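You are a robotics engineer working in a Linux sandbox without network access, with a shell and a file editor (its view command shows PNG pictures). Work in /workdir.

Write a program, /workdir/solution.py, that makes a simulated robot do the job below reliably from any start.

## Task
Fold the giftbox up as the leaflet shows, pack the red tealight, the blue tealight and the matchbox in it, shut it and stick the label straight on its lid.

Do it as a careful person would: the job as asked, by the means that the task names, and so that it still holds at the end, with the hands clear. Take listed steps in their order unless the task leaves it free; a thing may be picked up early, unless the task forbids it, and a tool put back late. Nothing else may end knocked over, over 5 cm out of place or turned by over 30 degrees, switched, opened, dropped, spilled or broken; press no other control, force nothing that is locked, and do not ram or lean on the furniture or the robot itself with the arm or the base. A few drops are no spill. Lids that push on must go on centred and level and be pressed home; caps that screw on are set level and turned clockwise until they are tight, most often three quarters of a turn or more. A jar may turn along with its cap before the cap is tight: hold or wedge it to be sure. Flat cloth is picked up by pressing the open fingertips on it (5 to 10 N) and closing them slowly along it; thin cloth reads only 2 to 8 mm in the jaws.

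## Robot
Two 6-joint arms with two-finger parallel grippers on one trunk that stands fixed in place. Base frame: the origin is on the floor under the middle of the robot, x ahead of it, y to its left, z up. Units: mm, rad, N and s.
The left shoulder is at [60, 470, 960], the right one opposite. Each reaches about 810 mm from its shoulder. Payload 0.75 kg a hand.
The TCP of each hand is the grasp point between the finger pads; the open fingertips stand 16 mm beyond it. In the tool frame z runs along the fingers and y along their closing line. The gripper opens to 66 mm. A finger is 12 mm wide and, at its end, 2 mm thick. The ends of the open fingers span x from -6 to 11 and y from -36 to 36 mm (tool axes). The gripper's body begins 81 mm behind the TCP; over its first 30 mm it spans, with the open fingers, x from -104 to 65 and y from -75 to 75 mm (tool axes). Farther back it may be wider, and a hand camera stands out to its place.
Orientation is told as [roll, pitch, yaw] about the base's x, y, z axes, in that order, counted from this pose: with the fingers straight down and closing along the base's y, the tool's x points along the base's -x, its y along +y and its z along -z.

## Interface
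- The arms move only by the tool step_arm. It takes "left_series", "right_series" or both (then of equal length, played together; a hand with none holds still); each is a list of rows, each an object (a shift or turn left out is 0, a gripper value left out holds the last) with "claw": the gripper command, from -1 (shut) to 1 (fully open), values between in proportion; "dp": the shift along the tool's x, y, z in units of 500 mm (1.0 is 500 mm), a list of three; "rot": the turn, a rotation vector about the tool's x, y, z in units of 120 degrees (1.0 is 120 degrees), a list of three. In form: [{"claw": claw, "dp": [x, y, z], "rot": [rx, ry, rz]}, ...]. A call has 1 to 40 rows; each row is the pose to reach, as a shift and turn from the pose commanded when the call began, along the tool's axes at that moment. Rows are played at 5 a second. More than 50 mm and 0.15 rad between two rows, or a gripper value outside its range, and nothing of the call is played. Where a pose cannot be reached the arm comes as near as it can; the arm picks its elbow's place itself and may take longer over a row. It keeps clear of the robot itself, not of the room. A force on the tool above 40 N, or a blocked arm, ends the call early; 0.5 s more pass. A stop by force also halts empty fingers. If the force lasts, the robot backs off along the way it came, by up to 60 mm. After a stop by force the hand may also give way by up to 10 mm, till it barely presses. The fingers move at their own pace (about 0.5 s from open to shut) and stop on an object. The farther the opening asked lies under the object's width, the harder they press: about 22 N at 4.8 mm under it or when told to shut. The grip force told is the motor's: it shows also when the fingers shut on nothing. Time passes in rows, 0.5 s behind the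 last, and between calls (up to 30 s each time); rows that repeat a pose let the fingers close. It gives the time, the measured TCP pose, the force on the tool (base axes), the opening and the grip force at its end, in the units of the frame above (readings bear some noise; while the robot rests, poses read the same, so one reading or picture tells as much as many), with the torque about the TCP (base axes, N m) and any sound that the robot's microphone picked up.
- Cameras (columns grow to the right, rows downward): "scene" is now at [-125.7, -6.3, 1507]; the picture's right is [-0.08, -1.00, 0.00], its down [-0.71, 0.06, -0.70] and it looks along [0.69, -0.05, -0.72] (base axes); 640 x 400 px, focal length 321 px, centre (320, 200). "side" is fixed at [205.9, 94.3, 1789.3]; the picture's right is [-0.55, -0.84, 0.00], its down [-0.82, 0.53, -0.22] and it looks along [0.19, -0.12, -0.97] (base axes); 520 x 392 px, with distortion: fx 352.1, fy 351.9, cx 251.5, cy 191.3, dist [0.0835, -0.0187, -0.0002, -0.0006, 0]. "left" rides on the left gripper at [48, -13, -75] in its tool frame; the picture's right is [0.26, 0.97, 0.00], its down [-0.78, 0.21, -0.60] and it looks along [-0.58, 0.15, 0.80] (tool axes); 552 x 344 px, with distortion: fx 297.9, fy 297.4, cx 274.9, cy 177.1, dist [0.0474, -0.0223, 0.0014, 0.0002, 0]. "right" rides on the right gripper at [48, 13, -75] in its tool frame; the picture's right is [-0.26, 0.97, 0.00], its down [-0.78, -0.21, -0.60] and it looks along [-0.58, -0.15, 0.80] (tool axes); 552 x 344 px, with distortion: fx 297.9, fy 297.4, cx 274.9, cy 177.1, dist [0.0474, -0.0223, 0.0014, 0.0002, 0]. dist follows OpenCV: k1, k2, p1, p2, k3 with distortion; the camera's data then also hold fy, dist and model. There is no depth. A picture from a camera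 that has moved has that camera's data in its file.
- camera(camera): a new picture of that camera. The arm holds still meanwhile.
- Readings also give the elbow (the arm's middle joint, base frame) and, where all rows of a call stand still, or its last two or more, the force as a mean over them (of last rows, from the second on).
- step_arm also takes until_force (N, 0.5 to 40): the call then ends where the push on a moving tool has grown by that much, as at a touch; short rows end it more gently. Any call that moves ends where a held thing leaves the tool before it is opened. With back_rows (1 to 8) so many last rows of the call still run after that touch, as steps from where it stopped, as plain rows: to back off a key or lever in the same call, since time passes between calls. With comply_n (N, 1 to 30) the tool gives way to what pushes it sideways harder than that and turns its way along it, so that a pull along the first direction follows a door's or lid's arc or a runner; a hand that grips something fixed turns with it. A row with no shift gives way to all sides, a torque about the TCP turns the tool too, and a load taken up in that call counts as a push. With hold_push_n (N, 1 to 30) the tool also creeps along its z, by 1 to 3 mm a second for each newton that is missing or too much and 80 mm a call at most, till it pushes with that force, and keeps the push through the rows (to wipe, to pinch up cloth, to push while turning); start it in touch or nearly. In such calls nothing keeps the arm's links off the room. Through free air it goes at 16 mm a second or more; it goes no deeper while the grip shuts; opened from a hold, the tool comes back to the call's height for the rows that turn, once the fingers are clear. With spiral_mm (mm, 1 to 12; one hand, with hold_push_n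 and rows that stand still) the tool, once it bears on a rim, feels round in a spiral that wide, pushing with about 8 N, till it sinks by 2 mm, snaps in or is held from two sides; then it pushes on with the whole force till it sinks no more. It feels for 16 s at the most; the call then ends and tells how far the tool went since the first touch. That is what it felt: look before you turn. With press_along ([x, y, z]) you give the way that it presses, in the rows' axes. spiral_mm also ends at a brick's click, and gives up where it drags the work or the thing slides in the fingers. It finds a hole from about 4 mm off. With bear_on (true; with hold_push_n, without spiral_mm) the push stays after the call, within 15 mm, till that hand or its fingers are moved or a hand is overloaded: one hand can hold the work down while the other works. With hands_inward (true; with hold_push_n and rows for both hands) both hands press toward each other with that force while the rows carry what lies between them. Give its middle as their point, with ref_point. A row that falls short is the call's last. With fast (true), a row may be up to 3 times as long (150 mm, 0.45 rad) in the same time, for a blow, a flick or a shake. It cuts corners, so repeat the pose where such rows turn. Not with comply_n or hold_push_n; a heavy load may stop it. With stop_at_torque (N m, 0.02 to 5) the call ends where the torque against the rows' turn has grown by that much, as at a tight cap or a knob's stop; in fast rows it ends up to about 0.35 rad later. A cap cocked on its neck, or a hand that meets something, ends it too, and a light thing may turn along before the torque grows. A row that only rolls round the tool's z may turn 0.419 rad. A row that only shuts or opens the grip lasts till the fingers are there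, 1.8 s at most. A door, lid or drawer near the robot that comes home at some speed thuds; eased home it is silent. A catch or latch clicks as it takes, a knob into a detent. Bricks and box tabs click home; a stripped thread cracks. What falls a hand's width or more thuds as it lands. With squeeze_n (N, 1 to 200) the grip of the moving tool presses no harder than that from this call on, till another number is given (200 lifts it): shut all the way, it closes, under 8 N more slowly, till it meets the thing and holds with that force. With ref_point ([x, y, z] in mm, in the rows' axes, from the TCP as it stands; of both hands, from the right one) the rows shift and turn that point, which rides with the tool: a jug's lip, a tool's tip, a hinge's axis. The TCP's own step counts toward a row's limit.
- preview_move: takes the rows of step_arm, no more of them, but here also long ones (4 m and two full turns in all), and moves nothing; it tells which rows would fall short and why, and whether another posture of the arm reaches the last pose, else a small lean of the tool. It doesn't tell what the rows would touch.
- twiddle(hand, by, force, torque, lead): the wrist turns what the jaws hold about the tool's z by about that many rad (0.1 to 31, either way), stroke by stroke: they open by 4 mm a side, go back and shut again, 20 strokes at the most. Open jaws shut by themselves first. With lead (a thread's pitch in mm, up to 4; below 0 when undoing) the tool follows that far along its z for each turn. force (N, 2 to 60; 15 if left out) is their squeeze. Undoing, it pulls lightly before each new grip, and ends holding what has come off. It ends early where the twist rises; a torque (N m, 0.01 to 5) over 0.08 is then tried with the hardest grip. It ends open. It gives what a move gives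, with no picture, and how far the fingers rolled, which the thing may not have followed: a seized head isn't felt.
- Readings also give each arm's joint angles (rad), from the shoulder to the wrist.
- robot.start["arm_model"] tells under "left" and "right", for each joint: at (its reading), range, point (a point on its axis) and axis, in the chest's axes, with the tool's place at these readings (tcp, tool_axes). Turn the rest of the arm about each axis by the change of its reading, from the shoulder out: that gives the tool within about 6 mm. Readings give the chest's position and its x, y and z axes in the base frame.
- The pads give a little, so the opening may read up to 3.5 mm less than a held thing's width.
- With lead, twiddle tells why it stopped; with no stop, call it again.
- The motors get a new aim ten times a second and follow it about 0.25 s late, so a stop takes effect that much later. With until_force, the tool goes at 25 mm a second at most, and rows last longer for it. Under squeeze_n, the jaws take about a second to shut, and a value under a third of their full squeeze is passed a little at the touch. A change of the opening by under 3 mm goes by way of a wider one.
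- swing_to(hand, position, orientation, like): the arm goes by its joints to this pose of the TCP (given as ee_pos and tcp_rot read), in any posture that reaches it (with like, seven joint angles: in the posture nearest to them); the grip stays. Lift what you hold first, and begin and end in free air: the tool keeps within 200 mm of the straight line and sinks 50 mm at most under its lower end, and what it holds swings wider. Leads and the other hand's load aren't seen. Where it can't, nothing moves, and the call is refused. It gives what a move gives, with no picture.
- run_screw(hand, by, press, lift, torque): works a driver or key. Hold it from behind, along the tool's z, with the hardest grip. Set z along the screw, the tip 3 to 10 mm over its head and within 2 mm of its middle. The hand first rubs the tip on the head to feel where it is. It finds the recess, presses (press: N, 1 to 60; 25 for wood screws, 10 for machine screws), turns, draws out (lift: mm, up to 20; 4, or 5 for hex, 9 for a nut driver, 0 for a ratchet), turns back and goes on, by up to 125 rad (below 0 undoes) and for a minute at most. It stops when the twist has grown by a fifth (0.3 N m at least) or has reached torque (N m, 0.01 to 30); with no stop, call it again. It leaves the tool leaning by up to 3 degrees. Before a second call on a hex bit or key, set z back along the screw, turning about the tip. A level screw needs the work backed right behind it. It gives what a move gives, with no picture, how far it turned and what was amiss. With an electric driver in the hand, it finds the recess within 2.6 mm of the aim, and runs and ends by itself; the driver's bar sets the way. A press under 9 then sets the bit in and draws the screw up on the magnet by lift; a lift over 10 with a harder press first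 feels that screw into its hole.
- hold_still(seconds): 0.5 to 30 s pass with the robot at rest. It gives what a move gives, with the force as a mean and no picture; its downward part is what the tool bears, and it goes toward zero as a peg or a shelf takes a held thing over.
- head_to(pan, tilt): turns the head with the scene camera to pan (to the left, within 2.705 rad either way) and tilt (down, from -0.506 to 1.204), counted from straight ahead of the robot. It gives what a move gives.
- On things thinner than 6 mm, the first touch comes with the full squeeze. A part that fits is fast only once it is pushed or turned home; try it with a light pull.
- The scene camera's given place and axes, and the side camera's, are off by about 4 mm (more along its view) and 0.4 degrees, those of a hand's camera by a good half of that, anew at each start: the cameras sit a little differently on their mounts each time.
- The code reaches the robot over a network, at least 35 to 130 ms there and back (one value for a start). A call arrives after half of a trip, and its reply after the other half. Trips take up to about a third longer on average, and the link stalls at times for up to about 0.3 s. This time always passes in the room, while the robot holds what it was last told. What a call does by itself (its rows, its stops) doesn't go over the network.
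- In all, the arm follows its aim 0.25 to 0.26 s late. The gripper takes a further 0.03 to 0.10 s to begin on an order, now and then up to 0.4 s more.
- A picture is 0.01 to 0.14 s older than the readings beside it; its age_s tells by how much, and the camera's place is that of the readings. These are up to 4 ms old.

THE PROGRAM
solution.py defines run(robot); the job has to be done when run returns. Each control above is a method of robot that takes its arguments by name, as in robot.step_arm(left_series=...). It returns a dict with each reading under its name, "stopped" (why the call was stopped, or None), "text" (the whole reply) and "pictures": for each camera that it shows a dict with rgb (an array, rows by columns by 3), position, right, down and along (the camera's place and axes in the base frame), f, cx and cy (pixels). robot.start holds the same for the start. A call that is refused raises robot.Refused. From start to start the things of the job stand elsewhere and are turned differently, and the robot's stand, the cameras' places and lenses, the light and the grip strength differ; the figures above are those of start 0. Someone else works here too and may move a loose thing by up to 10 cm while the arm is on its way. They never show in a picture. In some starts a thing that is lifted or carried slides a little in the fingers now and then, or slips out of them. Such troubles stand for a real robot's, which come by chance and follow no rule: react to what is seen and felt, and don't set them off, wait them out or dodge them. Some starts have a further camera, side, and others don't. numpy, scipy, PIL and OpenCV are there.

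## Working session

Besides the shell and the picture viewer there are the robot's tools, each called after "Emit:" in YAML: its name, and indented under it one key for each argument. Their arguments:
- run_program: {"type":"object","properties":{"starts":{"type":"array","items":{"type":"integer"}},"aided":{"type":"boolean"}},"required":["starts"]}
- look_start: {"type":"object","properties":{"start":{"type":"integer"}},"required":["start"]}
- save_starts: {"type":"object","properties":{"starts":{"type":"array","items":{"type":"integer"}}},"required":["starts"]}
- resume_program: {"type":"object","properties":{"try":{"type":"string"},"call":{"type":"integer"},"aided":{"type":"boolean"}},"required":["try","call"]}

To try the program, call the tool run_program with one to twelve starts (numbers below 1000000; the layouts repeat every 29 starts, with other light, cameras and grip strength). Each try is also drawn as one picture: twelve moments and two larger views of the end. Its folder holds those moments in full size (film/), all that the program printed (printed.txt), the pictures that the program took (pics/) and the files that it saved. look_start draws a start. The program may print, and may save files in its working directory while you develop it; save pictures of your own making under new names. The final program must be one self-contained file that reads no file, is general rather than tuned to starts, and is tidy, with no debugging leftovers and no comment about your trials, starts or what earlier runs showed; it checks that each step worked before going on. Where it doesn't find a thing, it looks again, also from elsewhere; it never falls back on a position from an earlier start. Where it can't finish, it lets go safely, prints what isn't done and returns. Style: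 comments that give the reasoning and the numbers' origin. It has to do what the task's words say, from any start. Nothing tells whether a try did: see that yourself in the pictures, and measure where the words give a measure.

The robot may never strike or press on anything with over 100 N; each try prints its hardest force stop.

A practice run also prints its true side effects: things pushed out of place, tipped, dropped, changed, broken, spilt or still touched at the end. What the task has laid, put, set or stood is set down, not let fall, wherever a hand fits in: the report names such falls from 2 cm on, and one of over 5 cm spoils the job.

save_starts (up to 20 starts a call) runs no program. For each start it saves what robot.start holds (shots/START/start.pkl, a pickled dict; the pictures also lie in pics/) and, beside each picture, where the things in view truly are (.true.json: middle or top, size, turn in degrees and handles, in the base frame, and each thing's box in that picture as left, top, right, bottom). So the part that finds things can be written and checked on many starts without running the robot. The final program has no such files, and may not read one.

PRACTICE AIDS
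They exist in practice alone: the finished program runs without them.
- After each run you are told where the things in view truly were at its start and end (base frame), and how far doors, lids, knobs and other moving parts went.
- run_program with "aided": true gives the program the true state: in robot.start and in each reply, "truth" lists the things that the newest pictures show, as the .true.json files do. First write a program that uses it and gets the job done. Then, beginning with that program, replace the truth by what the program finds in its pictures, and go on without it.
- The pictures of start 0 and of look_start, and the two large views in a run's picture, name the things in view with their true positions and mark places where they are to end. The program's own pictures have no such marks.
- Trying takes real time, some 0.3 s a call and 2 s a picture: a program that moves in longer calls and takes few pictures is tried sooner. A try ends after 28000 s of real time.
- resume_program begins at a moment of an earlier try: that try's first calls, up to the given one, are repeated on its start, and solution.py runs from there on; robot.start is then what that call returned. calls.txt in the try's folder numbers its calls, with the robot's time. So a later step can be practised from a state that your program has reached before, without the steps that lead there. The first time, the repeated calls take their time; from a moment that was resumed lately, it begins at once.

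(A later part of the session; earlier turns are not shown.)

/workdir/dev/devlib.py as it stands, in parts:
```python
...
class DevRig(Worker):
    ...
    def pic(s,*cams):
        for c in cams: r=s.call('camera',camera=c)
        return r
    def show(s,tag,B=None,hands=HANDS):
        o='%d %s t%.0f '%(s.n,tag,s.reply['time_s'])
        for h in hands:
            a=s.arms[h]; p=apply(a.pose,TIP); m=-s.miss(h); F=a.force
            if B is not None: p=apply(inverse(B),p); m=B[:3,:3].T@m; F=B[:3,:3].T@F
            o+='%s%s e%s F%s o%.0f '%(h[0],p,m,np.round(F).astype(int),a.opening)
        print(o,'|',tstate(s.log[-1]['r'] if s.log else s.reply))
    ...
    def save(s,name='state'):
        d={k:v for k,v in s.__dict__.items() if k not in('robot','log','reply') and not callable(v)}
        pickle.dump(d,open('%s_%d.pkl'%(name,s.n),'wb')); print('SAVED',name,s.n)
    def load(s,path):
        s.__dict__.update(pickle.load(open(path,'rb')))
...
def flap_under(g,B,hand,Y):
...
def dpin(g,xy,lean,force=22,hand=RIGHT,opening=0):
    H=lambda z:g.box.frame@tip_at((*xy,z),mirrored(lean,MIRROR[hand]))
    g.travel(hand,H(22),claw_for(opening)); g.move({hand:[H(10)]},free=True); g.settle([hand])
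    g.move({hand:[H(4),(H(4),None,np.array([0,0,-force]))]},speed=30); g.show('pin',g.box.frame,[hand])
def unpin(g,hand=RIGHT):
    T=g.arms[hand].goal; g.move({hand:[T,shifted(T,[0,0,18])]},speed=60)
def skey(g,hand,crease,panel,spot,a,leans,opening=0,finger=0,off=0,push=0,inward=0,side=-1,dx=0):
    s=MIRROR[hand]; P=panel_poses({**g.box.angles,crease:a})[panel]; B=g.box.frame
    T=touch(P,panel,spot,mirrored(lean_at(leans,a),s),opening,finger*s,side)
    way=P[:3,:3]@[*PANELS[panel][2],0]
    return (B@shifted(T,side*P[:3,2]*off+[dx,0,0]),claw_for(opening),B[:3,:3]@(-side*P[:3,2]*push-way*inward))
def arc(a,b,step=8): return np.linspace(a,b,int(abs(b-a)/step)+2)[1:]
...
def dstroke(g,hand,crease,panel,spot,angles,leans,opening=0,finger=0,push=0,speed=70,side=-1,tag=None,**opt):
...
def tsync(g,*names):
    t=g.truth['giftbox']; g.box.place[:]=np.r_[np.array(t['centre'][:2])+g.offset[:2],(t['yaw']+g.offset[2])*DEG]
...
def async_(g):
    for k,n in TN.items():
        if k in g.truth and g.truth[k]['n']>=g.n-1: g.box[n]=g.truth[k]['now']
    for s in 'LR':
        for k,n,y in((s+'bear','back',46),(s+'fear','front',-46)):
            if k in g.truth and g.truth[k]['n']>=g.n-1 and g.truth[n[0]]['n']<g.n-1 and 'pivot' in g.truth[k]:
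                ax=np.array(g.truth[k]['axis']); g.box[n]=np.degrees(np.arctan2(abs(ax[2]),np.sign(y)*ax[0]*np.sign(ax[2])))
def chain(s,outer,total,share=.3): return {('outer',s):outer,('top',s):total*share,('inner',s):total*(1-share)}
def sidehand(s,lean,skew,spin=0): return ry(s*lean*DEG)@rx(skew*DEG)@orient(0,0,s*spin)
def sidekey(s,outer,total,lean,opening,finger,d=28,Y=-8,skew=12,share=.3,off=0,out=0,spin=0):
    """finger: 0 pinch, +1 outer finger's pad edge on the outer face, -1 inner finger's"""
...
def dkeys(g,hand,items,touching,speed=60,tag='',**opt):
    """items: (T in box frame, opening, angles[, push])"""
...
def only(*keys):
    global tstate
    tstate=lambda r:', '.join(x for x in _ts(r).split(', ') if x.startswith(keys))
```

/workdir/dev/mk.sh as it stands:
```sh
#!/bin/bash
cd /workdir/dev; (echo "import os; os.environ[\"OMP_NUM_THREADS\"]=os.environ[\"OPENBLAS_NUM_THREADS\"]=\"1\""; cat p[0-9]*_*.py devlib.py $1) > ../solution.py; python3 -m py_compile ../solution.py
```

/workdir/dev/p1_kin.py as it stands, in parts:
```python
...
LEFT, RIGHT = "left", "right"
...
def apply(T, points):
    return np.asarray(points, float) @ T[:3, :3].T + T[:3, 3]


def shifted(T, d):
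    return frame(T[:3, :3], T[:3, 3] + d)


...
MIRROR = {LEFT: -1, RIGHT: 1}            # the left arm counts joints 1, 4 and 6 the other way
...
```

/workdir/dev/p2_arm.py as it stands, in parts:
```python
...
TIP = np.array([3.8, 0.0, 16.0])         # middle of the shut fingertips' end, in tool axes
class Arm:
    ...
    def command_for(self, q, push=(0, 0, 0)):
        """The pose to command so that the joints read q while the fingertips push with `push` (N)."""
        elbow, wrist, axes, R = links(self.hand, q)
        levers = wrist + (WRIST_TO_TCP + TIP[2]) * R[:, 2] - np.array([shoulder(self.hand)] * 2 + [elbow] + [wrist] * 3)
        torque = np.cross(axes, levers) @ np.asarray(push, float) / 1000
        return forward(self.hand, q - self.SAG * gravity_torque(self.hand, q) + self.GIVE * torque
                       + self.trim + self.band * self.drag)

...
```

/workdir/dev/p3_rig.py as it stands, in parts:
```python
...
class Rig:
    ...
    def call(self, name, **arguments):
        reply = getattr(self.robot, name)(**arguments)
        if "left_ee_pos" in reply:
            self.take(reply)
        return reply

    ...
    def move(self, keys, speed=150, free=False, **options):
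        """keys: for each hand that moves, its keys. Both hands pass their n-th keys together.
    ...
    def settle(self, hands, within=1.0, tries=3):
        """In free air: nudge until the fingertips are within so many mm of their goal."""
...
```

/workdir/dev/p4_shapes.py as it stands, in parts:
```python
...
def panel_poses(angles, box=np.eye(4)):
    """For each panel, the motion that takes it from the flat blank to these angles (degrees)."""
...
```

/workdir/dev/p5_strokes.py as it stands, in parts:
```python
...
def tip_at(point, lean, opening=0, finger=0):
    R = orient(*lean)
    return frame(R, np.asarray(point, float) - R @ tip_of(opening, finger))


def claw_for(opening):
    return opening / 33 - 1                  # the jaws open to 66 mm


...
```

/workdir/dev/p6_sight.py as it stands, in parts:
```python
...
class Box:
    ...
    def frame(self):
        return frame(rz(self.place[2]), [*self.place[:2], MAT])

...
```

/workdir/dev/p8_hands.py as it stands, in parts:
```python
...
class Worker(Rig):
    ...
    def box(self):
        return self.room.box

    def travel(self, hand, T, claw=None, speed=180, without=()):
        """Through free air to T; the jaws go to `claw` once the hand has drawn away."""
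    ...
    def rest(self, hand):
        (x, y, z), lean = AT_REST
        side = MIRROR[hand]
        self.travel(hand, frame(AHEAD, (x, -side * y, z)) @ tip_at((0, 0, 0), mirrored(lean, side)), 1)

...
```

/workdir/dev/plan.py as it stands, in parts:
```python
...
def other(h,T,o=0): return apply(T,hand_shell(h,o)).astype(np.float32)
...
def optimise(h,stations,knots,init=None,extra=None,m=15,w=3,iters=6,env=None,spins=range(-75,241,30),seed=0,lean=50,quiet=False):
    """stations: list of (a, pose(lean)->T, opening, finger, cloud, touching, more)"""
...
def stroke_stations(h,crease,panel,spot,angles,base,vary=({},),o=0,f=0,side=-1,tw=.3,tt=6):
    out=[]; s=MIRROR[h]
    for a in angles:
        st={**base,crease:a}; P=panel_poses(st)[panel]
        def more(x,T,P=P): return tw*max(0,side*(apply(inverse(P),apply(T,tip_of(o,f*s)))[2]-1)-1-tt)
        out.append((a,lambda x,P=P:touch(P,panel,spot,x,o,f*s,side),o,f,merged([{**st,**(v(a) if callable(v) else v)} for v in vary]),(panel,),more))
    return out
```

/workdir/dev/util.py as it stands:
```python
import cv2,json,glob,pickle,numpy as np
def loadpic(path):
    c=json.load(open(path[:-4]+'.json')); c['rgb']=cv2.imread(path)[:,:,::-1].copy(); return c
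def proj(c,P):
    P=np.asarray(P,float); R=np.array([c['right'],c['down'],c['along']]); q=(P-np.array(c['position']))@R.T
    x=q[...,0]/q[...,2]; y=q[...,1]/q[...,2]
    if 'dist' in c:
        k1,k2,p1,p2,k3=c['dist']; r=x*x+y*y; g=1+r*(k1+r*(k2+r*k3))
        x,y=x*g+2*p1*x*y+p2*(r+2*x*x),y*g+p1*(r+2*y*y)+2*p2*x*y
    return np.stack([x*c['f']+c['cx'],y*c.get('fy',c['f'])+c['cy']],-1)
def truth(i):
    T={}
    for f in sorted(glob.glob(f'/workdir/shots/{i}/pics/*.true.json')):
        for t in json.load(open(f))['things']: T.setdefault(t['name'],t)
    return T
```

Emit:
resume_program:
  try: "038_start13"
  call: 178
  aided: true

```text
start 13: the program ran to its end; ended at 408 s after 19 calls; force stops 0; side effects: none; picture: runs/039_start13/film.png
truly, at the start (base frame, mm): giftbox middle [386.0, -19.0, 749.0], turned -90.0 degrees; red tealight middle [321.0, 325.0, 759.0], turned -3.0 degrees; giftbox inside top [390.0, -19.0, 750.0], turned -90.0 degrees; blue tealight middle [585.0, 296.0, 759.0], turned 100.0 degrees; matchbox middle [468.0, 309.0, 756.0], turned -104.0 degrees; label middle [441.0, -324.0, 823.0], turned -90.0 degrees; giftbox front wall middle [317.0, -19.0, 749.0], turned to 0.0 degrees (shut 90.0, open 0.0); giftbox right front ear middle [319.0, -152.0, 749.0], turned to -0.0 degrees (shut 90.0, open 0.0); giftbox right outer wall middle [387.0, -159.0, 749.0], turned to 0.0 degrees (shut 90.0, open 0.0); giftbox left inner wall middle [386.0, 171.0, 749.0], turned to -0.0 degrees (shut 90.0, open 0.0); giftbox right wall top middle [387.0, -185.0, 749.0], turned to -0.0 degrees (shut 90.0, open 0.0); giftbox left wall top middle [386.0, 146.0, 749.0], turned to -0.0 degrees (shut 90.0, open 0.0);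 giftbox right inner wall middle [387.0, -210.0, 749.0], turned to -0.0 degrees (shut 90.0, open 0.0); giftbox left outer wall middle [386.0, 120.0, 749.0], turned to 0.0 degrees (shut 90.0, open 0.0); giftbox back wall middle [456.0, -19.0, 749.0], turned to -0.0 degrees (shut 90.0, open 0.0); giftbox right back ear middle [454.0, -152.0, 749.0], turned to 0.0 degrees (shut 90.0, open 0.0)
truly, at the end (base frame, mm): giftbox middle [394.0, 45.0, 749.0], turned -90.0 degrees; red tealight middle [322.0, 325.0, 759.0], turned -3.0 degrees; giftbox inside top [398.0, 45.0, 750.0], turned -90.0 degrees; blue tealight middle [586.0, 296.0, 759.0], turned 100.0 degrees; matchbox middle [469.0, 309.0, 756.0], turned -104.0 degrees; label middle [442.0, -324.0, 823.0], turned -90.0 degrees; giftbox left inner wall middle [394.0, 170.0, 801.0], turned to 74.0 degrees (shut 90.0, open 0.0); giftbox right outer wall middle [394.0, -95.0, 749.0], turned to 0.6 degrees (shut 90.0, open 0.0); green project board middle [452.0, -19.0, 744.0], turned -90.0 degrees; giftbox left front ear middle [361.0, 159.0, 775.0], turned to 88.6 degrees (shut 90.0, open 0.0); giftbox left wall top middle [394.0, 190.0, 789.0], turned to 27.0 degrees (shut 90.0, open 0.0); giftbox right back ear middle [448.0, -88.0, 769.0], turned to -1.1 degrees (shut 90.0, open 0.0); giftbox right front ear middle [343.0, -88.0, 770.0], turned to -0.8 degrees (shut 90.0, open 0.0); giftbox left outer wall middle [394.0, 175.0, 768.0], turned to 52.4 degrees (shut 90.0, open 0.0); giftbox right wall top middle [394.0, -120.0, 750.0], turned to -0.7 degrees (shut 90.0, open 0.0); giftbox left back ear middle [429.0, 159.0, 776.0], turned to 88.3 degrees (shut 90.0, open 0.0)
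truly, parts that move: giftbox front wall turns from 90 (shut) to 0 (open) degrees: 0 at the start, 0 to 76.4 on the way, 76.4 at the end; giftbox right front ear turns from 90 (shut) to 0 (open) degrees: -0 at the start, -0.8 to -0 on the way, -0.8 at the end; giftbox right outer wall turns from 90 (shut) to 0 (open) degrees: 0 at the start, 0 to 0.8 on the way, 0.6 at the end; giftbox left inner wall turns from 90 (shut) to 0 (open) degrees: -0 at the start, -0 to 127.9 on the way, 74 at the end; giftbox right wall top turns from 90 (shut) to 0 (open) degrees: -0 at the start, -0.7 to -0 on the way, -0.7 at the end; giftbox left wall top turns from 90 (shut) to 0 (open) degrees: -0 at the start, -1 to 52.6 on the way, 27 at the end; giftbox right inner wall turns from 90 (shut) to 0 (open) degrees: -0 at the start, -0 to -0 on the way, -0 at the end; giftbox left outer wall turns from 90 (shut) to 0 (open) degrees: 0 at the start, 0 to 95 on the way, 52.4 at the end
184 push t395 l[-107.3    4.3   60.4] e[-0.8  0.6  2.5] F[-5 -2  2] o39  | Lbear 94, Lfear 95, Lin 70, Lout 92, Lwall top 8.7, box [396  40 749] -91 t0
SAVED state 184
185 down t397 l[-104.5    5.7   38.5] e[3.4 1.9 6.5] F[-2 -3 12] o20  | Lbear 104, Lfear 109, Lin 119, Lout 95, Lwall top 10, box [396  40 749] -91 t0
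SAVED state 185
   STOP 186 stopped in row 2 (left hand): the held thing left the tool; the commanded pose is now the measured one
186 down 155 29 t398 l[-110.1    7.4   31.9] e[0. 0. 0.] F[2 1 0] o15  | Lbear 90, Lfear 90, Lin 128, Lout 90, Lwall top 25, box [396  40 749] -91 t0
187 down 165 31 t400 l[-112.1    7.4   30.2] e[-4.1  3.7  7.5] F[-6 -4 14] o11  | Lbear 90, Lfear 90, Lin 127, Lout 90, Lwall top 37, box [396  41 749] -91 t0
188 down 175 34 t402 l[-113.5    8.6   26.7] e[-3.4  4.9  9.9] F[-5 -4 16] o7  | Lbear 90, Lfear 90, Lin 127, Lout 90, Lwall top 48, box [396  40 749] -91 t0
189 down 180 38 t403 l[-114.3    9.7   21.5] e[-1.8  6.  10. ] F[-4 -2 14] o6  | Lbear 90, Lfear 90, Lin 127, Lout 90, Lwall top 52, box [396  40 749] -91 t0
      close {'floor': (7, 0)}
190 down 180 41 t404 l[-114.4    9.5   19.5] e[-1.9  5.7 11. ] F[-5 -1 15] o6  | Lbear 90, Lfear 90, Lin 127, Lout 90, Lwall top 52, box [396  40 749] -91 t0
      close {'floor': (4, 0), 'mat': (7, 0)}
191 squeeze t405 l[-114.6    9.6   18.7] e[-2.1  5.9 10.2] F[-3 -1 15] o5  | Lbear 90, Lfear 90, Lin 127, Lout 90, Lwall top 53, box [396  40 749] -91 t0
SAVED state 193
194 open t407 l[-112.3    3.3   10.9] e[ 0.2 -0.4  2.4] F[1 1 2] o20  | Lbear 90, Lfear 90, Lin 124, Lout 90, Lwall top 43, box [396  40 749] -91 t0
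195 up t408 l[-113.6  -18.9   79. ] e[-1.1  2.4  0.5] F[ 3  3 -2] o20  | Lbear 88, Lfear 89, Lin 74, Lout 52, Lwall top 27, box [394  45 749] -90 t0
SAVED state 197
```

```bash
cd /workdir/dev
cat > e30.py <<'E'
def run(robot):
    g=DevRig(robot); g.load('/workdir/runs/037_start13/state_165.pkl'); tsync(g); B=g.box.frame
    F=lambda x,y,z:B[:3,:3]@np.array([x,y,z],float)
    only('box','Lin','Lout','Lwall','Lfear','Lbear','f ','b ')
    s=-1; hand=LEFT; side=[(n,s) for n in('outer','top','inner')]
    K=lambda outer,total,lean,o,f,**k:(sidekey(s,outer,total,lean,o,f,**k),o,chain(s,outer,total,k.get('share',.3)))
    g.travel(hand,B@K(0,42,30,30,1,out=30,share=.05,skew=0,Y=8,off=4)[0],claw_for(30)); g.settle([hand])
    dkeys(g,hand,[K(0,42,28,30,1,share=.05,skew=0,Y=8,off=4,d=26),K(3,60,28,30,1,share=.05,skew=0,Y=8,d=26),K(6,84,0,30,1,share=.1,skew=5,Y=8,d=26)],side,tag='upright')
    T=lambda x,z:B@frame(sidehand(s,0,5),np.array([s*x,8,z])-sidehand(s,0,5)@(TIP+[0,-s*15*-1*np.sign(sidehand(s,0,5)[0,1]),0]))
    g.move({hand:[T(170,3)]},speed=40); g.show('deep',B); g.save()
    P=g.arms[RIGHT].goal
    for f in(5,10,15,20,24,28):
        g.move({hand:[(T(168,3+f/8),None,F(-s*f,0,0))]*2,RIGHT:[(P,None,F(s*f*.6,0,-24))]*2},speed=30); g.show('push %d'%f,B)
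    g.call('hold_still',seconds=5); g.show('held',B)
    g.move({hand:[T(168,6),T(180,6)],RIGHT:[(P,None,F(0,0,-24))]},speed=30); g.show('off',B); g.pic('scene'); g.save()
E
./mk.sh e30.py; cat > t.py <<'E'
from lib import *
s=-1
T=lambda x,z:frame(sidehand(s,0,5),np.array([s*x,8,z])-sidehand(s,0,5)@(TIP+[0,-s*15*-1*np.sign(sidehand(s,0,5)[0,1]),0]))
print(apply(T(170,3),TIP))
E
python3 t.py
```

```text
[-155.    8.    3.]
```

Emit:
resume_program:
  try: "037_start13"
  call: 165
  aided: true

```text
start 13: the program ran to its end; ended at 377 s after 14 calls; force stops 0; side effects: giftbox is still touched; giftbox left back ear is still touched; picture: runs/040_start13/film.png
truly, at the start (base frame, mm): giftbox middle [386.0, -19.0, 749.0], turned -90.0 degrees; red tealight middle [321.0, 325.0, 759.0], turned -3.0 degrees; giftbox inside top [390.0, -19.0, 750.0], turned -90.0 degrees; blue tealight middle [585.0, 296.0, 759.0], turned 100.0 degrees; matchbox middle [468.0, 309.0, 756.0], turned -104.0 degrees; label middle [441.0, -324.0, 823.0], turned -90.0 degrees; giftbox front wall middle [317.0, -19.0, 749.0], turned to 0.0 degrees (shut 90.0, open 0.0); giftbox right front ear middle [319.0, -152.0, 749.0], turned to -0.0 degrees (shut 90.0, open 0.0); giftbox right outer wall middle [387.0, -159.0, 749.0], turned to 0.0 degrees (shut 90.0, open 0.0); giftbox left inner wall middle [386.0, 171.0, 749.0], turned to -0.0 degrees (shut 90.0, open 0.0); giftbox right wall top middle [387.0, -185.0, 749.0], turned to -0.0 degrees (shut 90.0, open 0.0); giftbox left wall top middle [386.0, 146.0, 749.0], turned to -0.0 degrees (shut 90.0, open 0.0); giftbox right inner wall middle [387.0, -210.0, 749.0], turned to -0.0 degrees (shut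 90.0, open 0.0); giftbox left outer wall middle [386.0, 120.0, 749.0], turned to 0.0 degrees (shut 90.0, open 0.0); giftbox back wall middle [456.0, -19.0, 749.0], turned to -0.0 degrees (shut 90.0, open 0.0); giftbox right back ear middle [454.0, -152.0, 749.0], turned to 0.0 degrees (shut 90.0, open 0.0)
truly, at the end (base frame, mm): giftbox middle [395.0, 41.0, 749.0], turned -91.0 degrees; red tealight middle [322.0, 325.0, 759.0], turned -3.0 degrees; giftbox inside top [399.0, 40.0, 750.0], turned -91.0 degrees; blue tealight middle [586.0, 296.0, 759.0], turned 100.0 degrees; matchbox middle [469.0, 309.0, 756.0], turned -104.0 degrees; label middle [442.0, -324.0, 823.0], turned -90.0 degrees; giftbox left inner wall middle [398.0, 206.0, 772.0], turned to 93.0 degrees (shut 90.0, open 0.0); giftbox left wall top middle [398.0, 206.0, 749.0], turned to 1.4 degrees (shut 90.0, open 0.0); giftbox left outer wall middle [398.0, 180.0, 749.0], turned to -0.0 degrees (shut 90.0, open 0.0); giftbox left back ear middle [435.0, 166.0, 774.0], turned to 48.1 degrees (shut 90.0, open 0.0); giftbox right outer wall middle [393.0, -99.0, 749.0], turned to 0.7 degrees (shut 90.0, open 0.0); green project board middle [452.0, -19.0, 744.0], turned -90.0 degrees; giftbox left front ear middle [361.0, 153.0, 776.0], turned to 93.3 degrees (shut 90.0, open 0.0); giftbox right back ear middle [445.0, -93.0, 770.0], turned to -1.1 degrees (shut 90.0, open 0.0); giftbox right front ear middle [339.0, -91.0, 769.0], turned to -0.8 degrees (shut 90.0, open 0.0); giftbox right wall top middle [393.0, -125.0, 750.0], turned to -0.7 degrees (shut 90.0, open 0.0)
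truly, parts that move: giftbox front wall turns from 90 (shut) to 0 (open) degrees: 0 at the start, 0 to 76.4 on the way, 76.4 at the end; giftbox right front ear turns from 90 (shut) to 0 (open) degrees: -0 at the start, -0.8 to -0 on the way, -0.8 at the end; giftbox right outer wall turns from 90 (shut) to 0 (open) degrees: 0 at the start, 0 to 0.8 on the way, 0.7 at the end; giftbox left inner wall turns from 90 (shut) to 0 (open) degrees: -0 at the start, -0 to 156.4 on the way, 93 at the end; giftbox right wall top turns from 90 (shut) to 0 (open) degrees: -0 at the start, -0.7 to -0 on the way, -0.7 at the end; giftbox left wall top turns from 90 (shut) to 0 (open) degrees: -0 at the start, -0 to 9.5 on the way, 1.4 at the end; giftbox right inner wall turns from 90 (shut) to 0 (open) degrees: -0 at the start, -0 to -0 on the way, -0 at the end; giftbox left outer wall turns from 90 (shut) to 0 (open) degrees: 0 at the start, -0.1 to 9 on the way, -0 at the end
169 upright t362 l[-155.3   11.6   35.2] e[-1.7  2.   1.9] F[-4 -4  1] o30  | Lbear 88, Lfear 93, Lin 71, Lout 9.0, Lwall top 8.2, box [395  40 749] -91 t0
170 deep t364 l[-156.6    9.6    6.9] e[-1.6  1.6  3.9] F[-1  1  2] o30 r[80.   9.5  5.4] e[0.  1.5 1.4] F[ 6 -4 23] o0  | Lbear 88, Lfear 93, Lin 77, Lwall top 7.0, box [395  40 749] -91 t0
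SAVED state 170
171 push 5 t365 l[-153.9    9.4    5.8] e[-0.9  1.4  2.2] F[-9 -5  2] o31 r[80.1  9.5  5.4] e[0.1 1.5 1.4] F[ 3 -1 23] o0  | Lbear 88, Lfear 93, Lin 83, Lwall top 10, box [395  40 749] -91 t0
172 push 10 t366 l[-153.3    9.5    5.9] e[-0.3  1.5  1.6] F[-5  3  2] o31 r[80.   9.5  5.4] e[0.  1.5 1.4] F[ 1  1 22] o0  | Lbear 88, Lfear 93, Lin 93, Lwall top 9, box [395  40 749] -91 t0
173 push 15 t367 l[-144.6    6.5    8.6] e[ 8.4 -1.5  3.8] F[-4  4  0] o30 r[80.   9.4  5.5] e[0.  1.4 1.5] F[ 9 -2 23] o0  | Lbear 94, Lfear 93, Lin 139, Lwall top 10, box [395  40 749] -91 t0
174 push 20 t368 l[-130.6   -1.1   10.4] e[22.4 -9.1  4.9] F[-4 -1  2] o30 r[79.9  9.4  5.5] e[-0.1  1.4  1.5] F[12 -2 22] o0  | Lbear 88, Lfear 102, Lin 156, Lwall top 7.1, box [395  40 749] -91 t0
175 push 24 t369 l[-126.6   -2.9   10.9] e[ 26.4 -10.9   4.9] F[-2  2  2] o30 r[79.9  9.4  5.4] e[-0.1  1.4  1.4] F[ 9  1 22] o0  | Lbear 88, Lfear 107, Lin 156, Lwall top 7.8, box [395  40 749] -91 t0
176 push 28 t370 l[-120.    -6.8   12.3] e[ 33.  -14.8   5.8] F[-2  1  1] o30 r[79.8  9.5  5.4] e[-0.2  1.5  1.4] F[10  2 20] o0  | Lbear 88, Lfear 117, Lin 156, Lwall top 9, box [395  40 749] -91 t0
177 held t375 l[-119.2   -7.3   12.4] e[ 33.8 -15.3   5.9] F[-2  0  0] o30 r[79.1  9.3  5.2] e[-0.9  1.3  1.2] F[ 9  2 20] o0  | Lbear 88, Lfear 119, Lin 156, Lwall top 9, box [395  40 749] -91 t0
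178 off t376 l[-165.3    9.8    8. ] e[-0.3  1.8  2. ] F[ 3  4 -3] o30 r[79.1  9.4  5.1] e[-0.9  1.4  1.1] F[ 3 -1 20] o0  | Lbear 48, Lfear 93, Lin 93, Lwall top 1.4, box [395  41 749] -91 t0
SAVED state 179
```

```bash
cd /workdir/dev; export OMP_NUM_THREADS=1; cat > t.py <<'E'
from plan import *
import sys
ex=other(LEFT,tip_at((-80,8,4),(0,-20,-180)))
base={'front':84,'back':82,('top',1):0,('inner',1):0}
if sys.argv[1]=='b':
    n=('back ear',1); st=stroke_stations(RIGHT,n,n,(146,67),np.linspace(0,142,11),base,({'back':76},{'back':84,('top',1):45}))
    optimise(RIGHT,st,(0,35,70,105,142),{0:(38,15,1),35:(40,0,-1),70:(43,-5,6),105:(3,-26,-20),150:(11,-37,-23)},extra=ex,iters=5)
    optimise(RIGHT,st,(0,35,70,105,142),None,extra=ex,iters=4,spins=range(60,241,30))
else:
    n=('front ear',1); st=stroke_stations(RIGHT,n,n,(146,-67),np.linspace(0,142,9),{**base,('back ear',1):88},({'front':77},{'front':85,('top',1):45}))
    optimise(RIGHT,st,(0,50,100,142),{0:(3,-17,134),50:(11,-11,144),100:(19,-9,153),150:(14,-4,152)},extra=ex,iters=5)
E
(python3 t.py b > o1.txt &  python3 t.py f > o2.txt; wait); cat o1.txt o2.txt
```

```text
cost 0.5 arm 0.0 {0: (38, 15, 1), 35: (40, -8, 2), 70: (17, -11, 2), 105: (5, -21, -19), 142: (7, -31, -29)} 
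cost 1.1 arm 1.0 {0: (38, 11, 84), 35: (37, -3, 75), 70: (38, -9, 78), 105: (0, -27, 62), 142: (8, -33, 57)} wingR:12@85
cost 0.2 arm 0.0 {0: (3, -17, 134), 50: (10, -12, 142), 100: (22, -4, 149), 142: (19, 3, 153)} 
```

```bash
cd /workdir; cut -c1-200 runs/027_start13/printed.txt | grep -E "lifted|under|pinch|steep|regrip"; grep -hE "lifted|under|pinch" runs/0{13,19,20,21,22}_*/printed.txt | cut -c1-200 | head -20
```

```text
53 lifted t84 l[-190.6    2.    14. ] e[-0.8  1.3  0.2] F[ 3  4 -2] o66  | Lin 0.5, Lout 1.0, Lwall top 0.5, box [387 -19 749] -90 t0
55 under t88 l[-184.     5.4   17.1] e[-4.6  4.7 -0.4] F[-7 -5  9] o66  | Lin 1.4, Lout 2.6, Lwall top 1.6, box [387 -19 749] -90 t0
56 pinch t92 l[-181.4    1.9   27.4] e[-0.4  1.2  1.4] F[-2  1 -2] o1  | Lin 44, Lout 2.8, Lwall top 14, box [387 -19 749] -90 t0
57 steep t95 l[-170.4    2.9   27.2] e[-0.6  2.2  3.4] F[-6 -5  7] o1  | Lin 84, Lwall top 1.3, box [387 -19 749] -90 t0
58 regrip t98 l[-169.7   15.    22.3] e[-0.   0.3  0.5] F[-3 -4  1] o1  | Lin 70, Lout 5.4, Lwall top 8.9, box [387 -19 749] -90 t0
16 under t18 l[-177.3  -13.3   18.7] e[-2.9  6.7  2.7] F[-7 -2 10] o66  | Lin 2.4, Lout 4.9, Lwall top 2.7, box [340 -50 749] -90 t0
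12 under t16 r[181.  -16.6  18.9] e[4.6 5.4 1.4] F[12 -6 14] o66  | Rin 1.7, Rout 2.6, Rwall top 1.9, box [339 -50 749] -90 t0
14 pinch t20 r[181.  -22.6  27.5] e[-0.  -0.6  1.5] F[ 2 -1 -3] o1  | Rin 51, Rout 0.6, Rwall top 8.4, box [339 -49 749] -90 t0
12 lifted t16 l[-188.9   -1.1   13.5] e[ 0.8 -1.1 -0.3] F[ 3  3 -3] o66  | Lin 0.9, Lout 0.9, Lwall top 1.0, box [339 -50 749] -90 t0
14 under t19 l[-182.2    4.5   18.3] e[-2.8  4.5  0.8] F[-4 -2  3] o66  | Lin 1.6, Lout 2.9, Lwall top 1.8, box [339 -50 749] -90 t0
15 pinch t23 l[-180.8    0.3   28.1] e[0.2 0.3 2.1] F[ 0  0 -3] o1  | Lin 44, Lout 2.5, Lwall top 13, box [339 -50 749] -90 t0
```

```bash
cd /workdir/dev; grep -n "HALF" fit0.py | head -3; cat >> devlib.py <<'E'
def padkey(s,outer,total,lean,opening,e,Y=0,skew=0,share=.5,end=215):
    """outer finger's pad touching the flap's end e from the tip"""
    P=panel_poses(chain(s,outer,total,share))['inner',s]; R=sidehand(s,lean,skew); ydir=np.sign(R[0,1]*s)
    return frame(R,apply(P,[s*end,Y,0])-R@(TIP+[0,ydir*(opening/2+.07*e),-e]))
def dear(g,hand,name,y,leans,top=142,hold=10):
    s=MIRROR[hand]; n=(name,s); S=(n,n,(s*146,y)); B=g.box.frame; F=lambda x,y,z:B[:3,:3]@np.array([x,y,z],float)
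    g.travel(hand,shifted(skey(g,hand,*S,0,leans,off=8)[0],F(s*25,0,15)),-1); g.move({hand:[skey(g,hand,*S,0,leans,off=8)]},free=True); g.settle([hand])
    dstroke(g,hand,*S,arc(0,top),leans,speed=80)
    g.call('hold_still',seconds=hold)
    dstroke(g,hand,*S,arc(top,65),leans,speed=100); g.box[n]=86
    g.move({hand:[shifted(g.arms[hand].goal,F(s*15,0,50))]})
E
cat > e31.py <<'E'
def run(robot):
    g=DevRig(robot); g.load('/workdir/runs/035_start13/state_158.pkl'); tsync(g); B=g.box.frame
    F=lambda x,y,z:B[:3,:3]@np.array([x,y,z],float)
    g.box['back']=76; g.box['front']=78; g.box['inner',-1]=40; g.box['front ear',-1]=93; g.box['back ear',-1]=88
    only('box','Rin','Rout','Rwall','Rfear','Rbear','f ','b ')
    s=1; hand=RIGHT; side=[(n,s) for n in('outer','top','inner','front ear','back ear')]
    unpin(g); g.rest(RIGHT); dpin(g,(-80,8),(0,-20,180),24,LEFT); g.save()
    dear(g,hand,'back ear',67,{0:(38,15,1),35:(40,-8,2),70:(17,-11,2),105:(5,-21,-19),142:(7,-31,-29)})
    dear(g,hand,'front ear',-67,{0:(3,-17,134),50:(10,-12,142),100:(22,-4,149),142:(19,3,153)}); g.save()
    g.travel(hand,B@tip_at((190,0,70),(12,0,0)),1)
    flap_under(g,B,hand,0); g.save()
    K=lambda outer,total,lean,o,f,**k:(sidekey(s,outer,total,lean,o,f,**k),o,chain(s,outer,total,k.get('share',.3)))
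    for a,t,e,o in((7,6,8,56),(13,11,8,46),(20,14,11,38),(30,14,15,30),(42,14,20,30)):
        dkeys(g,hand,[(padkey(s,a,t,30,o,e),o,chain(s,a,t,.5))],side,speed=40,tag='lift %d'%a)
    for a,t,l,k,sh in((58,12,24,8,.5),(75,12,16,18,.5),(90,15,10,25,.5),(92,35,10,27,.7),(92,60,10,27,.85),(92,92,12,27,.9)):
        dkeys(g,hand,[K(a,t,l,30,1,share=sh,skew=k,Y=0,d=27)],side,speed=50,tag='push %d %d'%(a,t))
    g.pic('scene'); g.save()
E
./mk.sh e31.py
```

```text
5:HALF=np.array([(0,-82.5),(4,-83.3),(7.4,-85.6),(9.7,-89),(10.5,-93),(113,-93),(113,-91.5),(132,-90.5),(155.5,-76),(155.5,-52),(151,-48),(116,-48),(116,-47),(163,-47),(163,-44.5),(213,-41),(213,-11),(215,-10),(215,10),(213,11),(213,41),(163,44.5),(163,47),(116,47),(116,48),(151,48),(155.5,52),(155.5,76),(132,90.5),(113,91.5),(108,93),(108,95),(118,98),(128,105),(138,116),(147,133),(147,165),(108,178),(108,183),(104,183),(104,208),(102,215),(98,221),(93,224),(86,225),(0,225)],float)
56:    D=sdf(HALF,SLOT); res=[]
73:    for q in HALF: cv2.circle(im,(int(q[0]*S),int((235-q[1])*S)),1,(255,255,0),-1)
```

Emit:
resume_program:
  try: "035_start13"
  call: 158
  aided: true

```text
start 13: the program ran to its end; ended at 436 s after 46 calls; force stops 0; side effects: giftbox is still touched; giftbox right inner is still touched; picture: runs/041_start13/film.png
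truly, at the start (base frame, mm): giftbox middle [386.0, -19.0, 749.0], turned -90.0 degrees; red tealight middle [321.0, 325.0, 759.0], turned -3.0 degrees; giftbox inside top [390.0, -19.0, 750.0], turned -90.0 degrees; blue tealight middle [585.0, 296.0, 759.0], turned 100.0 degrees; matchbox middle [468.0, 309.0, 756.0], turned -104.0 degrees; label middle [441.0, -324.0, 823.0], turned -90.0 degrees; giftbox front wall middle [317.0, -19.0, 749.0], turned to 0.0 degrees (shut 90.0, open 0.0); giftbox right front ear middle [319.0, -152.0, 749.0], turned to -0.0 degrees (shut 90.0, open 0.0); giftbox right outer wall middle [387.0, -159.0, 749.0], turned to 0.0 degrees (shut 90.0, open 0.0); giftbox left inner wall middle [386.0, 171.0, 749.0], turned to -0.0 degrees (shut 90.0, open 0.0); giftbox right wall top middle [387.0, -185.0, 749.0], turned to -0.0 degrees (shut 90.0, open 0.0); giftbox left wall top middle [386.0, 146.0, 749.0], turned to -0.0 degrees (shut 90.0, open 0.0); giftbox right inner wall middle [387.0, -210.0, 749.0], turned to -0.0 degrees (shut 90.0, open 0.0); giftbox left outer wall middle [386.0, 120.0, 749.0], turned to 0.0 degrees (shut 90.0, open 0.0); giftbox back wall middle [456.0, -19.0, 749.0], turned to -0.0 degrees (shut 90.0, open 0.0); giftbox right back ear middle [454.0, -152.0, 749.0], turned to 0.0 degrees (shut 90.0, open 0.0)
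truly, at the end (base frame, mm): giftbox middle [394.0, 40.0, 749.0], turned -91.0 degrees; red tealight middle [322.0, 325.0, 759.0], turned -3.0 degrees; giftbox inside top [398.0, 40.0, 750.0], turned -91.0 degrees; blue tealight middle [586.0, 296.0, 759.0], turned 100.0 degrees; matchbox middle [469.0, 309.0, 756.0], turned -104.0 degrees; label middle [441.0, -324.0, 823.0], turned -90.0 degrees; giftbox right inner wall middle [393.0, -38.0, 795.0], turned to 12.5 degrees (shut 90.0, open 0.0); giftbox right wall top middle [393.0, -63.0, 795.0], turned to 65.7 degrees (shut 90.0, open 0.0); giftbox left front ear middle [363.0, 153.0, 775.0], turned to 93.2 degrees (shut 90.0, open 0.0); giftbox left back ear middle [430.0, 153.0, 775.0], turned to 88.2 degrees (shut 90.0, open 0.0); giftbox left outer wall middle [396.0, 179.0, 749.0], turned to 0.0 degrees (shut 90.0, open 0.0); giftbox right outer wall middle [393.0, -71.0, 772.0], turned to 103.0 degrees (shut 90.0, open 0.0); giftbox right back ear middle [431.0, -62.0, 774.0], turned to 129.4 degrees (shut 90.0, open 0.0); giftbox right front ear middle [355.0, -59.0, 773.0], turned to 136.3 degrees (shut 90.0, open 0.0); giftbox left wall top middle [396.0, 205.0, 749.0], turned to 0.9 degrees (shut 90.0, open 0.0); green project board middle [452.0, -19.0, 744.0], turned -90.0 degrees
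truly, parts that move: giftbox front wall turns from 90 (shut) to 0 (open) degrees: 0 at the start, 0 to 80.2 on the way, 78.4 at the end; giftbox right front ear turns from 90 (shut) to 0 (open) degrees: -0 at the start, -0.8 to 146.5 on the way, 136.3 at the end; giftbox right outer wall turns from 90 (shut) to 0 (open) degrees: 0 at the start, 0 to 103 on the way, 103 at the end; giftbox left inner wall turns from 90 (shut) to 0 (open) degrees: -0 at the start, -0 to 40.1 on the way, 40.1 at the end; giftbox right wall top turns from 90 (shut) to 0 (open) degrees: -0 at the start, -0.8 to 65.7 on the way, 65.7 at the end; giftbox left wall top turns from 90 (shut) to 0 (open) degrees: -0 at the start, -0 to 0.9 on the way, 0.9 at the end; giftbox right inner wall turns from 90 (shut) to 0 (open) degrees: -0 at the start, -0 to 13.1 on the way, 12.5 at the end; giftbox left outer wall turns from 90 (shut) to 0 (open) degrees: 0 at the start, 0 to 0.1 on the way, 0 at the end
27.6] e[ 2.4  2.1 -0.1] F[-5  5 -3] o0  | Rbear 81, Rfear -0.8, Rin 0.7, Rwall top -0.7, box [395  40 749] -91 t0
180 ('front ear', 1) 142 t392 r[ 92.2 -27.5  30.2] e[ 0.9 -0.9  3.6] F[ 5 -3  1] o0  | Rbear 81, Rfear 146, Rwall top -0.7, b 73, box [395  40 749] -91 t0, f 80
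182 ('front ear', 1) 65 t405 r[133.8 -26.1  27.9] e[-0.3 -1.4  0.9] F[-5  4 -3] o0  | Rbear 81, Rfear 87, Rin 0.7, Rwall top -0.7, box [395  40 749] -91 t0, f 78
SAVED state 183
190 lifted t420 r[187.3   1.2  15.1] e[-2.4  0.5  1.2] F[-3  5 -3] o66  | Rbear 81, Rfear 87, Rin 1.3, Rout 1.0, Rwall top 1.3, box [394  40 749] -91 t0, f 78
192 under t423 r[182.8   4.5  17.9] e[3.4 3.8 0.4] F[ 7 -6  9] o66  | Rbear 81, Rfear 87, Rin 1.8, Rout 2.6, Rwall top 2.0, box [394  40 749] -91 t0, f 78
SAVED state 192
193 lift 7 t424 r[183.3  -1.3  26. ] e[-1.6 -1.3  1.4] F[-3  3 -3] o56  | Rbear 81, Rfear 87, Rin 3.5, Rout 8.2, Rwall top 4.0, box [394  40 749] -91 t0, f 78
194 lift 13 t425 r[185.1  -1.4  35.8] e[-0.4 -1.4 -0.4] F[-2  2 -4] o45  | Rbear 81, Rfear 87, Rin 5.9, Rout 13, Rwall top 6.6, box [394  40 749] -91 t0, f 78
195 lift 20 t426 r[180.9   0.3  44.6] e[-0.6  0.3 -0.5] F[ 2 -1 -4] o38  | Rbear 81, Rfear 87, Rin 8.9, Rout 18, Rwall top 10, box [394  40 749] -91 t0, f 78
196 lift 30 t427 r[173.1   0.   54.6] e[-0.7  0.   0.1] F[ 1 -1 -4] o30  | Rbear 81, Rfear 87, Rin 10, Rout 27, Rwall top 11, box [394  40 749] -91 t0
197 lift 42 t428 r[157.4  -0.1  65.5] e[ 0.3 -0.1  0. ] F[ 0  0 -4] o30  | Rbear 81, Rfear 87, Rin 8.5, Rout 41, Rwall top 9, box [394  40 749] -91 t0
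198 push 58 12 t430 r[138.5   2.6  77.5] e[-1.3 -0.   0.7] F[ 2  0 -4] o30  | Rbear 80, Rfear 87, Rin 6.1, Rout 59, Rwall top 7.0, box [394  40 749] -91 t0
199 push 75 12 t431 r[117.5   3.2  81.8] e[ 0.3 -0.6 -1.8] F[ 6 -3  0] o30  | Rbear 84, Rfear 87, Rin 5.0, Rout 75, Rwall top 5.6, box [394  40 749] -91 t0
200 push 90 15 t432 r[95.4  3.2 82.4] e[ 0.5 -0.4 -1.2] F[ 6 -2  0] o30  | Rbear 91, Rfear 91, Rin 5.9, Rout 91, Rwall top 7.4, box [394  40 749] -91 t0
201 push 92 35 t434 r[82.7  3.4 79.2] e[ 0.5 -0.1  0.2] F[ 7 -4  1] o30  | Rbear 110, Rfear 119, Rin 12, Rout 96, Rwall top 14, box [394  40 749] -91 t0
202 push 92 60 t434 r[72.2  5.3 71.4] e[-0.3  1.7  2.4] F[ 6 -1  3] o30  | Rbear 126, Rfear 134, Rin 13, Rout 102, Rwall top 27, box [394  40 749] -91 t0
203 push 92 92 t435 r[63.8  4.8 55.7] e[-4.2  1.3  3.3] F[0 0 2] o30  | Rbear 129, Rfear 136, Rin 12, Rout 103, Rwall top 66, box [394  40 749] -91 t0
SAVED state 204
```

```bash
cd /workdir; cut -c1-190 runs/041_start13/printed.txt | head -14
```

```text
165 pin t349 l[-80.7   7.7   3.6] e[-0.7 -0.3 -0.4] F[ 0  1 14] o0  | b 71, box [395  39 749] -91 t0, f 76
SAVED state 165
171 ('back ear', 1) 142 t364 r[92.5 30.  27.9] e[2.5 1.  1. ] F[-1  1  2] o0  | Rbear 139, Rfear -0.8, Rwall top -0.7, box [395  39 749] -91 t0
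173 ('back ear', 1) 65 t377 r[136.7  27.7  27.6] e[ 2.4  2.1 -0.1] F[-5  5 -3] o0  | Rbear 81, Rfear -0.8, Rin 0.7, Rwall top -0.7, box [395  40 749] -91 t0
180 ('front ear', 1) 142 t392 r[ 92.2 -27.5  30.2] e[ 0.9 -0.9  3.6] F[ 5 -3  1] o0  | Rbear 81, Rfear 146, Rwall top -0.7, b 73, box [395  40 749] -91 t0, f 80
182 ('front ear', 1) 65 t405 r[133.8 -26.1  27.9] e[-0.3 -1.4  0.9] F[-5  4 -3] o0  | Rbear 81, Rfear 87, Rin 0.7, Rwall top -0.7, box [395  40 749] -91 t0, f 78
SAVED state 183
190 lifted t420 r[187.3   1.2  15.1] e[-2.4  0.5  1.2] F[-3  5 -3] o66  | Rbear 81, Rfear 87, Rin 1.3, Rout 1.0, Rwall top 1.3, box [394  40 749] -91 t0, f 78
192 under t423 r[182.8   4.5  17.9] e[3.4 3.8 0.4] F[ 7 -6  9] o66  | Rbear 81, Rfear 87, Rin 1.8, Rout 2.6, Rwall top 2.0, box [394  40 749] -91 t0, f 78
SAVED state 192
193 lift 7 t424 r[183.3  -1.3  26. ] e[-1.6 -1.3  1.4] F[-3  3 -3] o56  | Rbear 81, Rfear 87, Rin 3.5, Rout 8.2, Rwall top 4.0, box [394  40 749] -91 t0, f 78
194 lift 13 t425 r[185.1  -1.4  35.8] e[-0.4 -1.4 -0.4] F[-2  2 -4] o45  | Rbear 81, Rfear 87, Rin 5.9, Rout 13, Rwall top 6.6, box [394  40 749] -91 t0, f 78
195 lift 20 t426 r[180.9   0.3  44.6] e[-0.6  0.3 -0.5] F[ 2 -1 -4] o38  | Rbear 81, Rfear 87, Rin 8.9, Rout 18, Rwall top 10, box [394  40 749] -91 t0, f 78
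196 lift 30 t427 r[173.1   0.   54.6] e[-0.7  0.   0.1] F[ 1 -1 -4] o30  | Rbear 81, Rfear 87, Rin 10, Rout 27, Rwall top 11, box [394  40 749] -91 t0
```

```bash
cd /workdir/dev; cat > e32.py <<'E'
def run(robot):
    g=DevRig(robot); g.load('/workdir/runs/041_start13/state_204.pkl'); tsync(g); B=g.box.frame
    F=lambda x,y,z:B[:3,:3]@np.array([x,y,z],float)
    only('box','Rin','Rout','Rwall','Rfear','Rbear','f ','b ')
    s=1; hand=RIGHT; side=[(n,s) for n in('outer','top','inner','front ear','back ear')]
    K=lambda outer,total,lean,o,f,**k:(sidekey(s,outer,total,lean,o,f,**k),o,chain(s,outer,total,k.get('share',.3)))
    dkeys(g,hand,[K(a,t,l,30,1,share=.9,skew=k,Y=0,d=24) for a,t,l,k in((90,70,10,27),(75,50,14,20),(55,32,24,10))],side,tag='back')
    g.move({hand:[shifted(g.arms[hand].goal,F(s*12,0,45))]}); g.show('off',B,[hand]); async_(g)
    a0,t0=g.box['outer',s],g.box['top',s]+g.box['inner',s]
    T=K(a0,t0,18,38,-1,share=.95,skew=10,Y=0,off=14,spin=165)[0]
    g.travel(hand,B@shifted(T,[0,0,25]),claw_for(38)); g.move({hand:[B@T]},free=True); g.settle([hand]); g.save()
    dkeys(g,hand,[K(o,t,l,38,-1,share=.9,skew=k,Y=0,spin=sp) for o,t,l,k,sp in((a0+3,t0+3,18,10,165),(76,52,11,14,172),(88,70,4,18,180),(90,90,0,22,180))],side,tag='push')
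    def C(t,extra=2,d=28):
        share=min(.9,90/t); x=s*apply(panel_poses(chain(s,90,t,share))['inner',s],[s*(168+d),0,0])[0]
        return K(90,t,0,117+extra-x,-1,share=share,skew=22,Y=0,spin=180,d=d)
    for ts in((100,),(110,),(120,130),(140,150),(160,),(170,),(180,)):
        dkeys(g,hand,[C(t) for t in ts],side,speed=25,tag='down %d'%ts[-1])
    T=shifted(g.arms[hand].goal,F(-s,0,0))
    g.move({hand:[(T,-1)]*4}); g.show('squeeze',B,[hand]); g.pic(hand); g.save()
    g.move({hand:[(T,claw_for(20))]*4}); g.show('open',B,[hand])
    g.move({hand:[shifted(T,F(0,-25,70))]}); g.show('up',B,[hand]); g.pic('scene',hand); g.save()
E
./mk.sh e32.py
```

```text
(no output)
```

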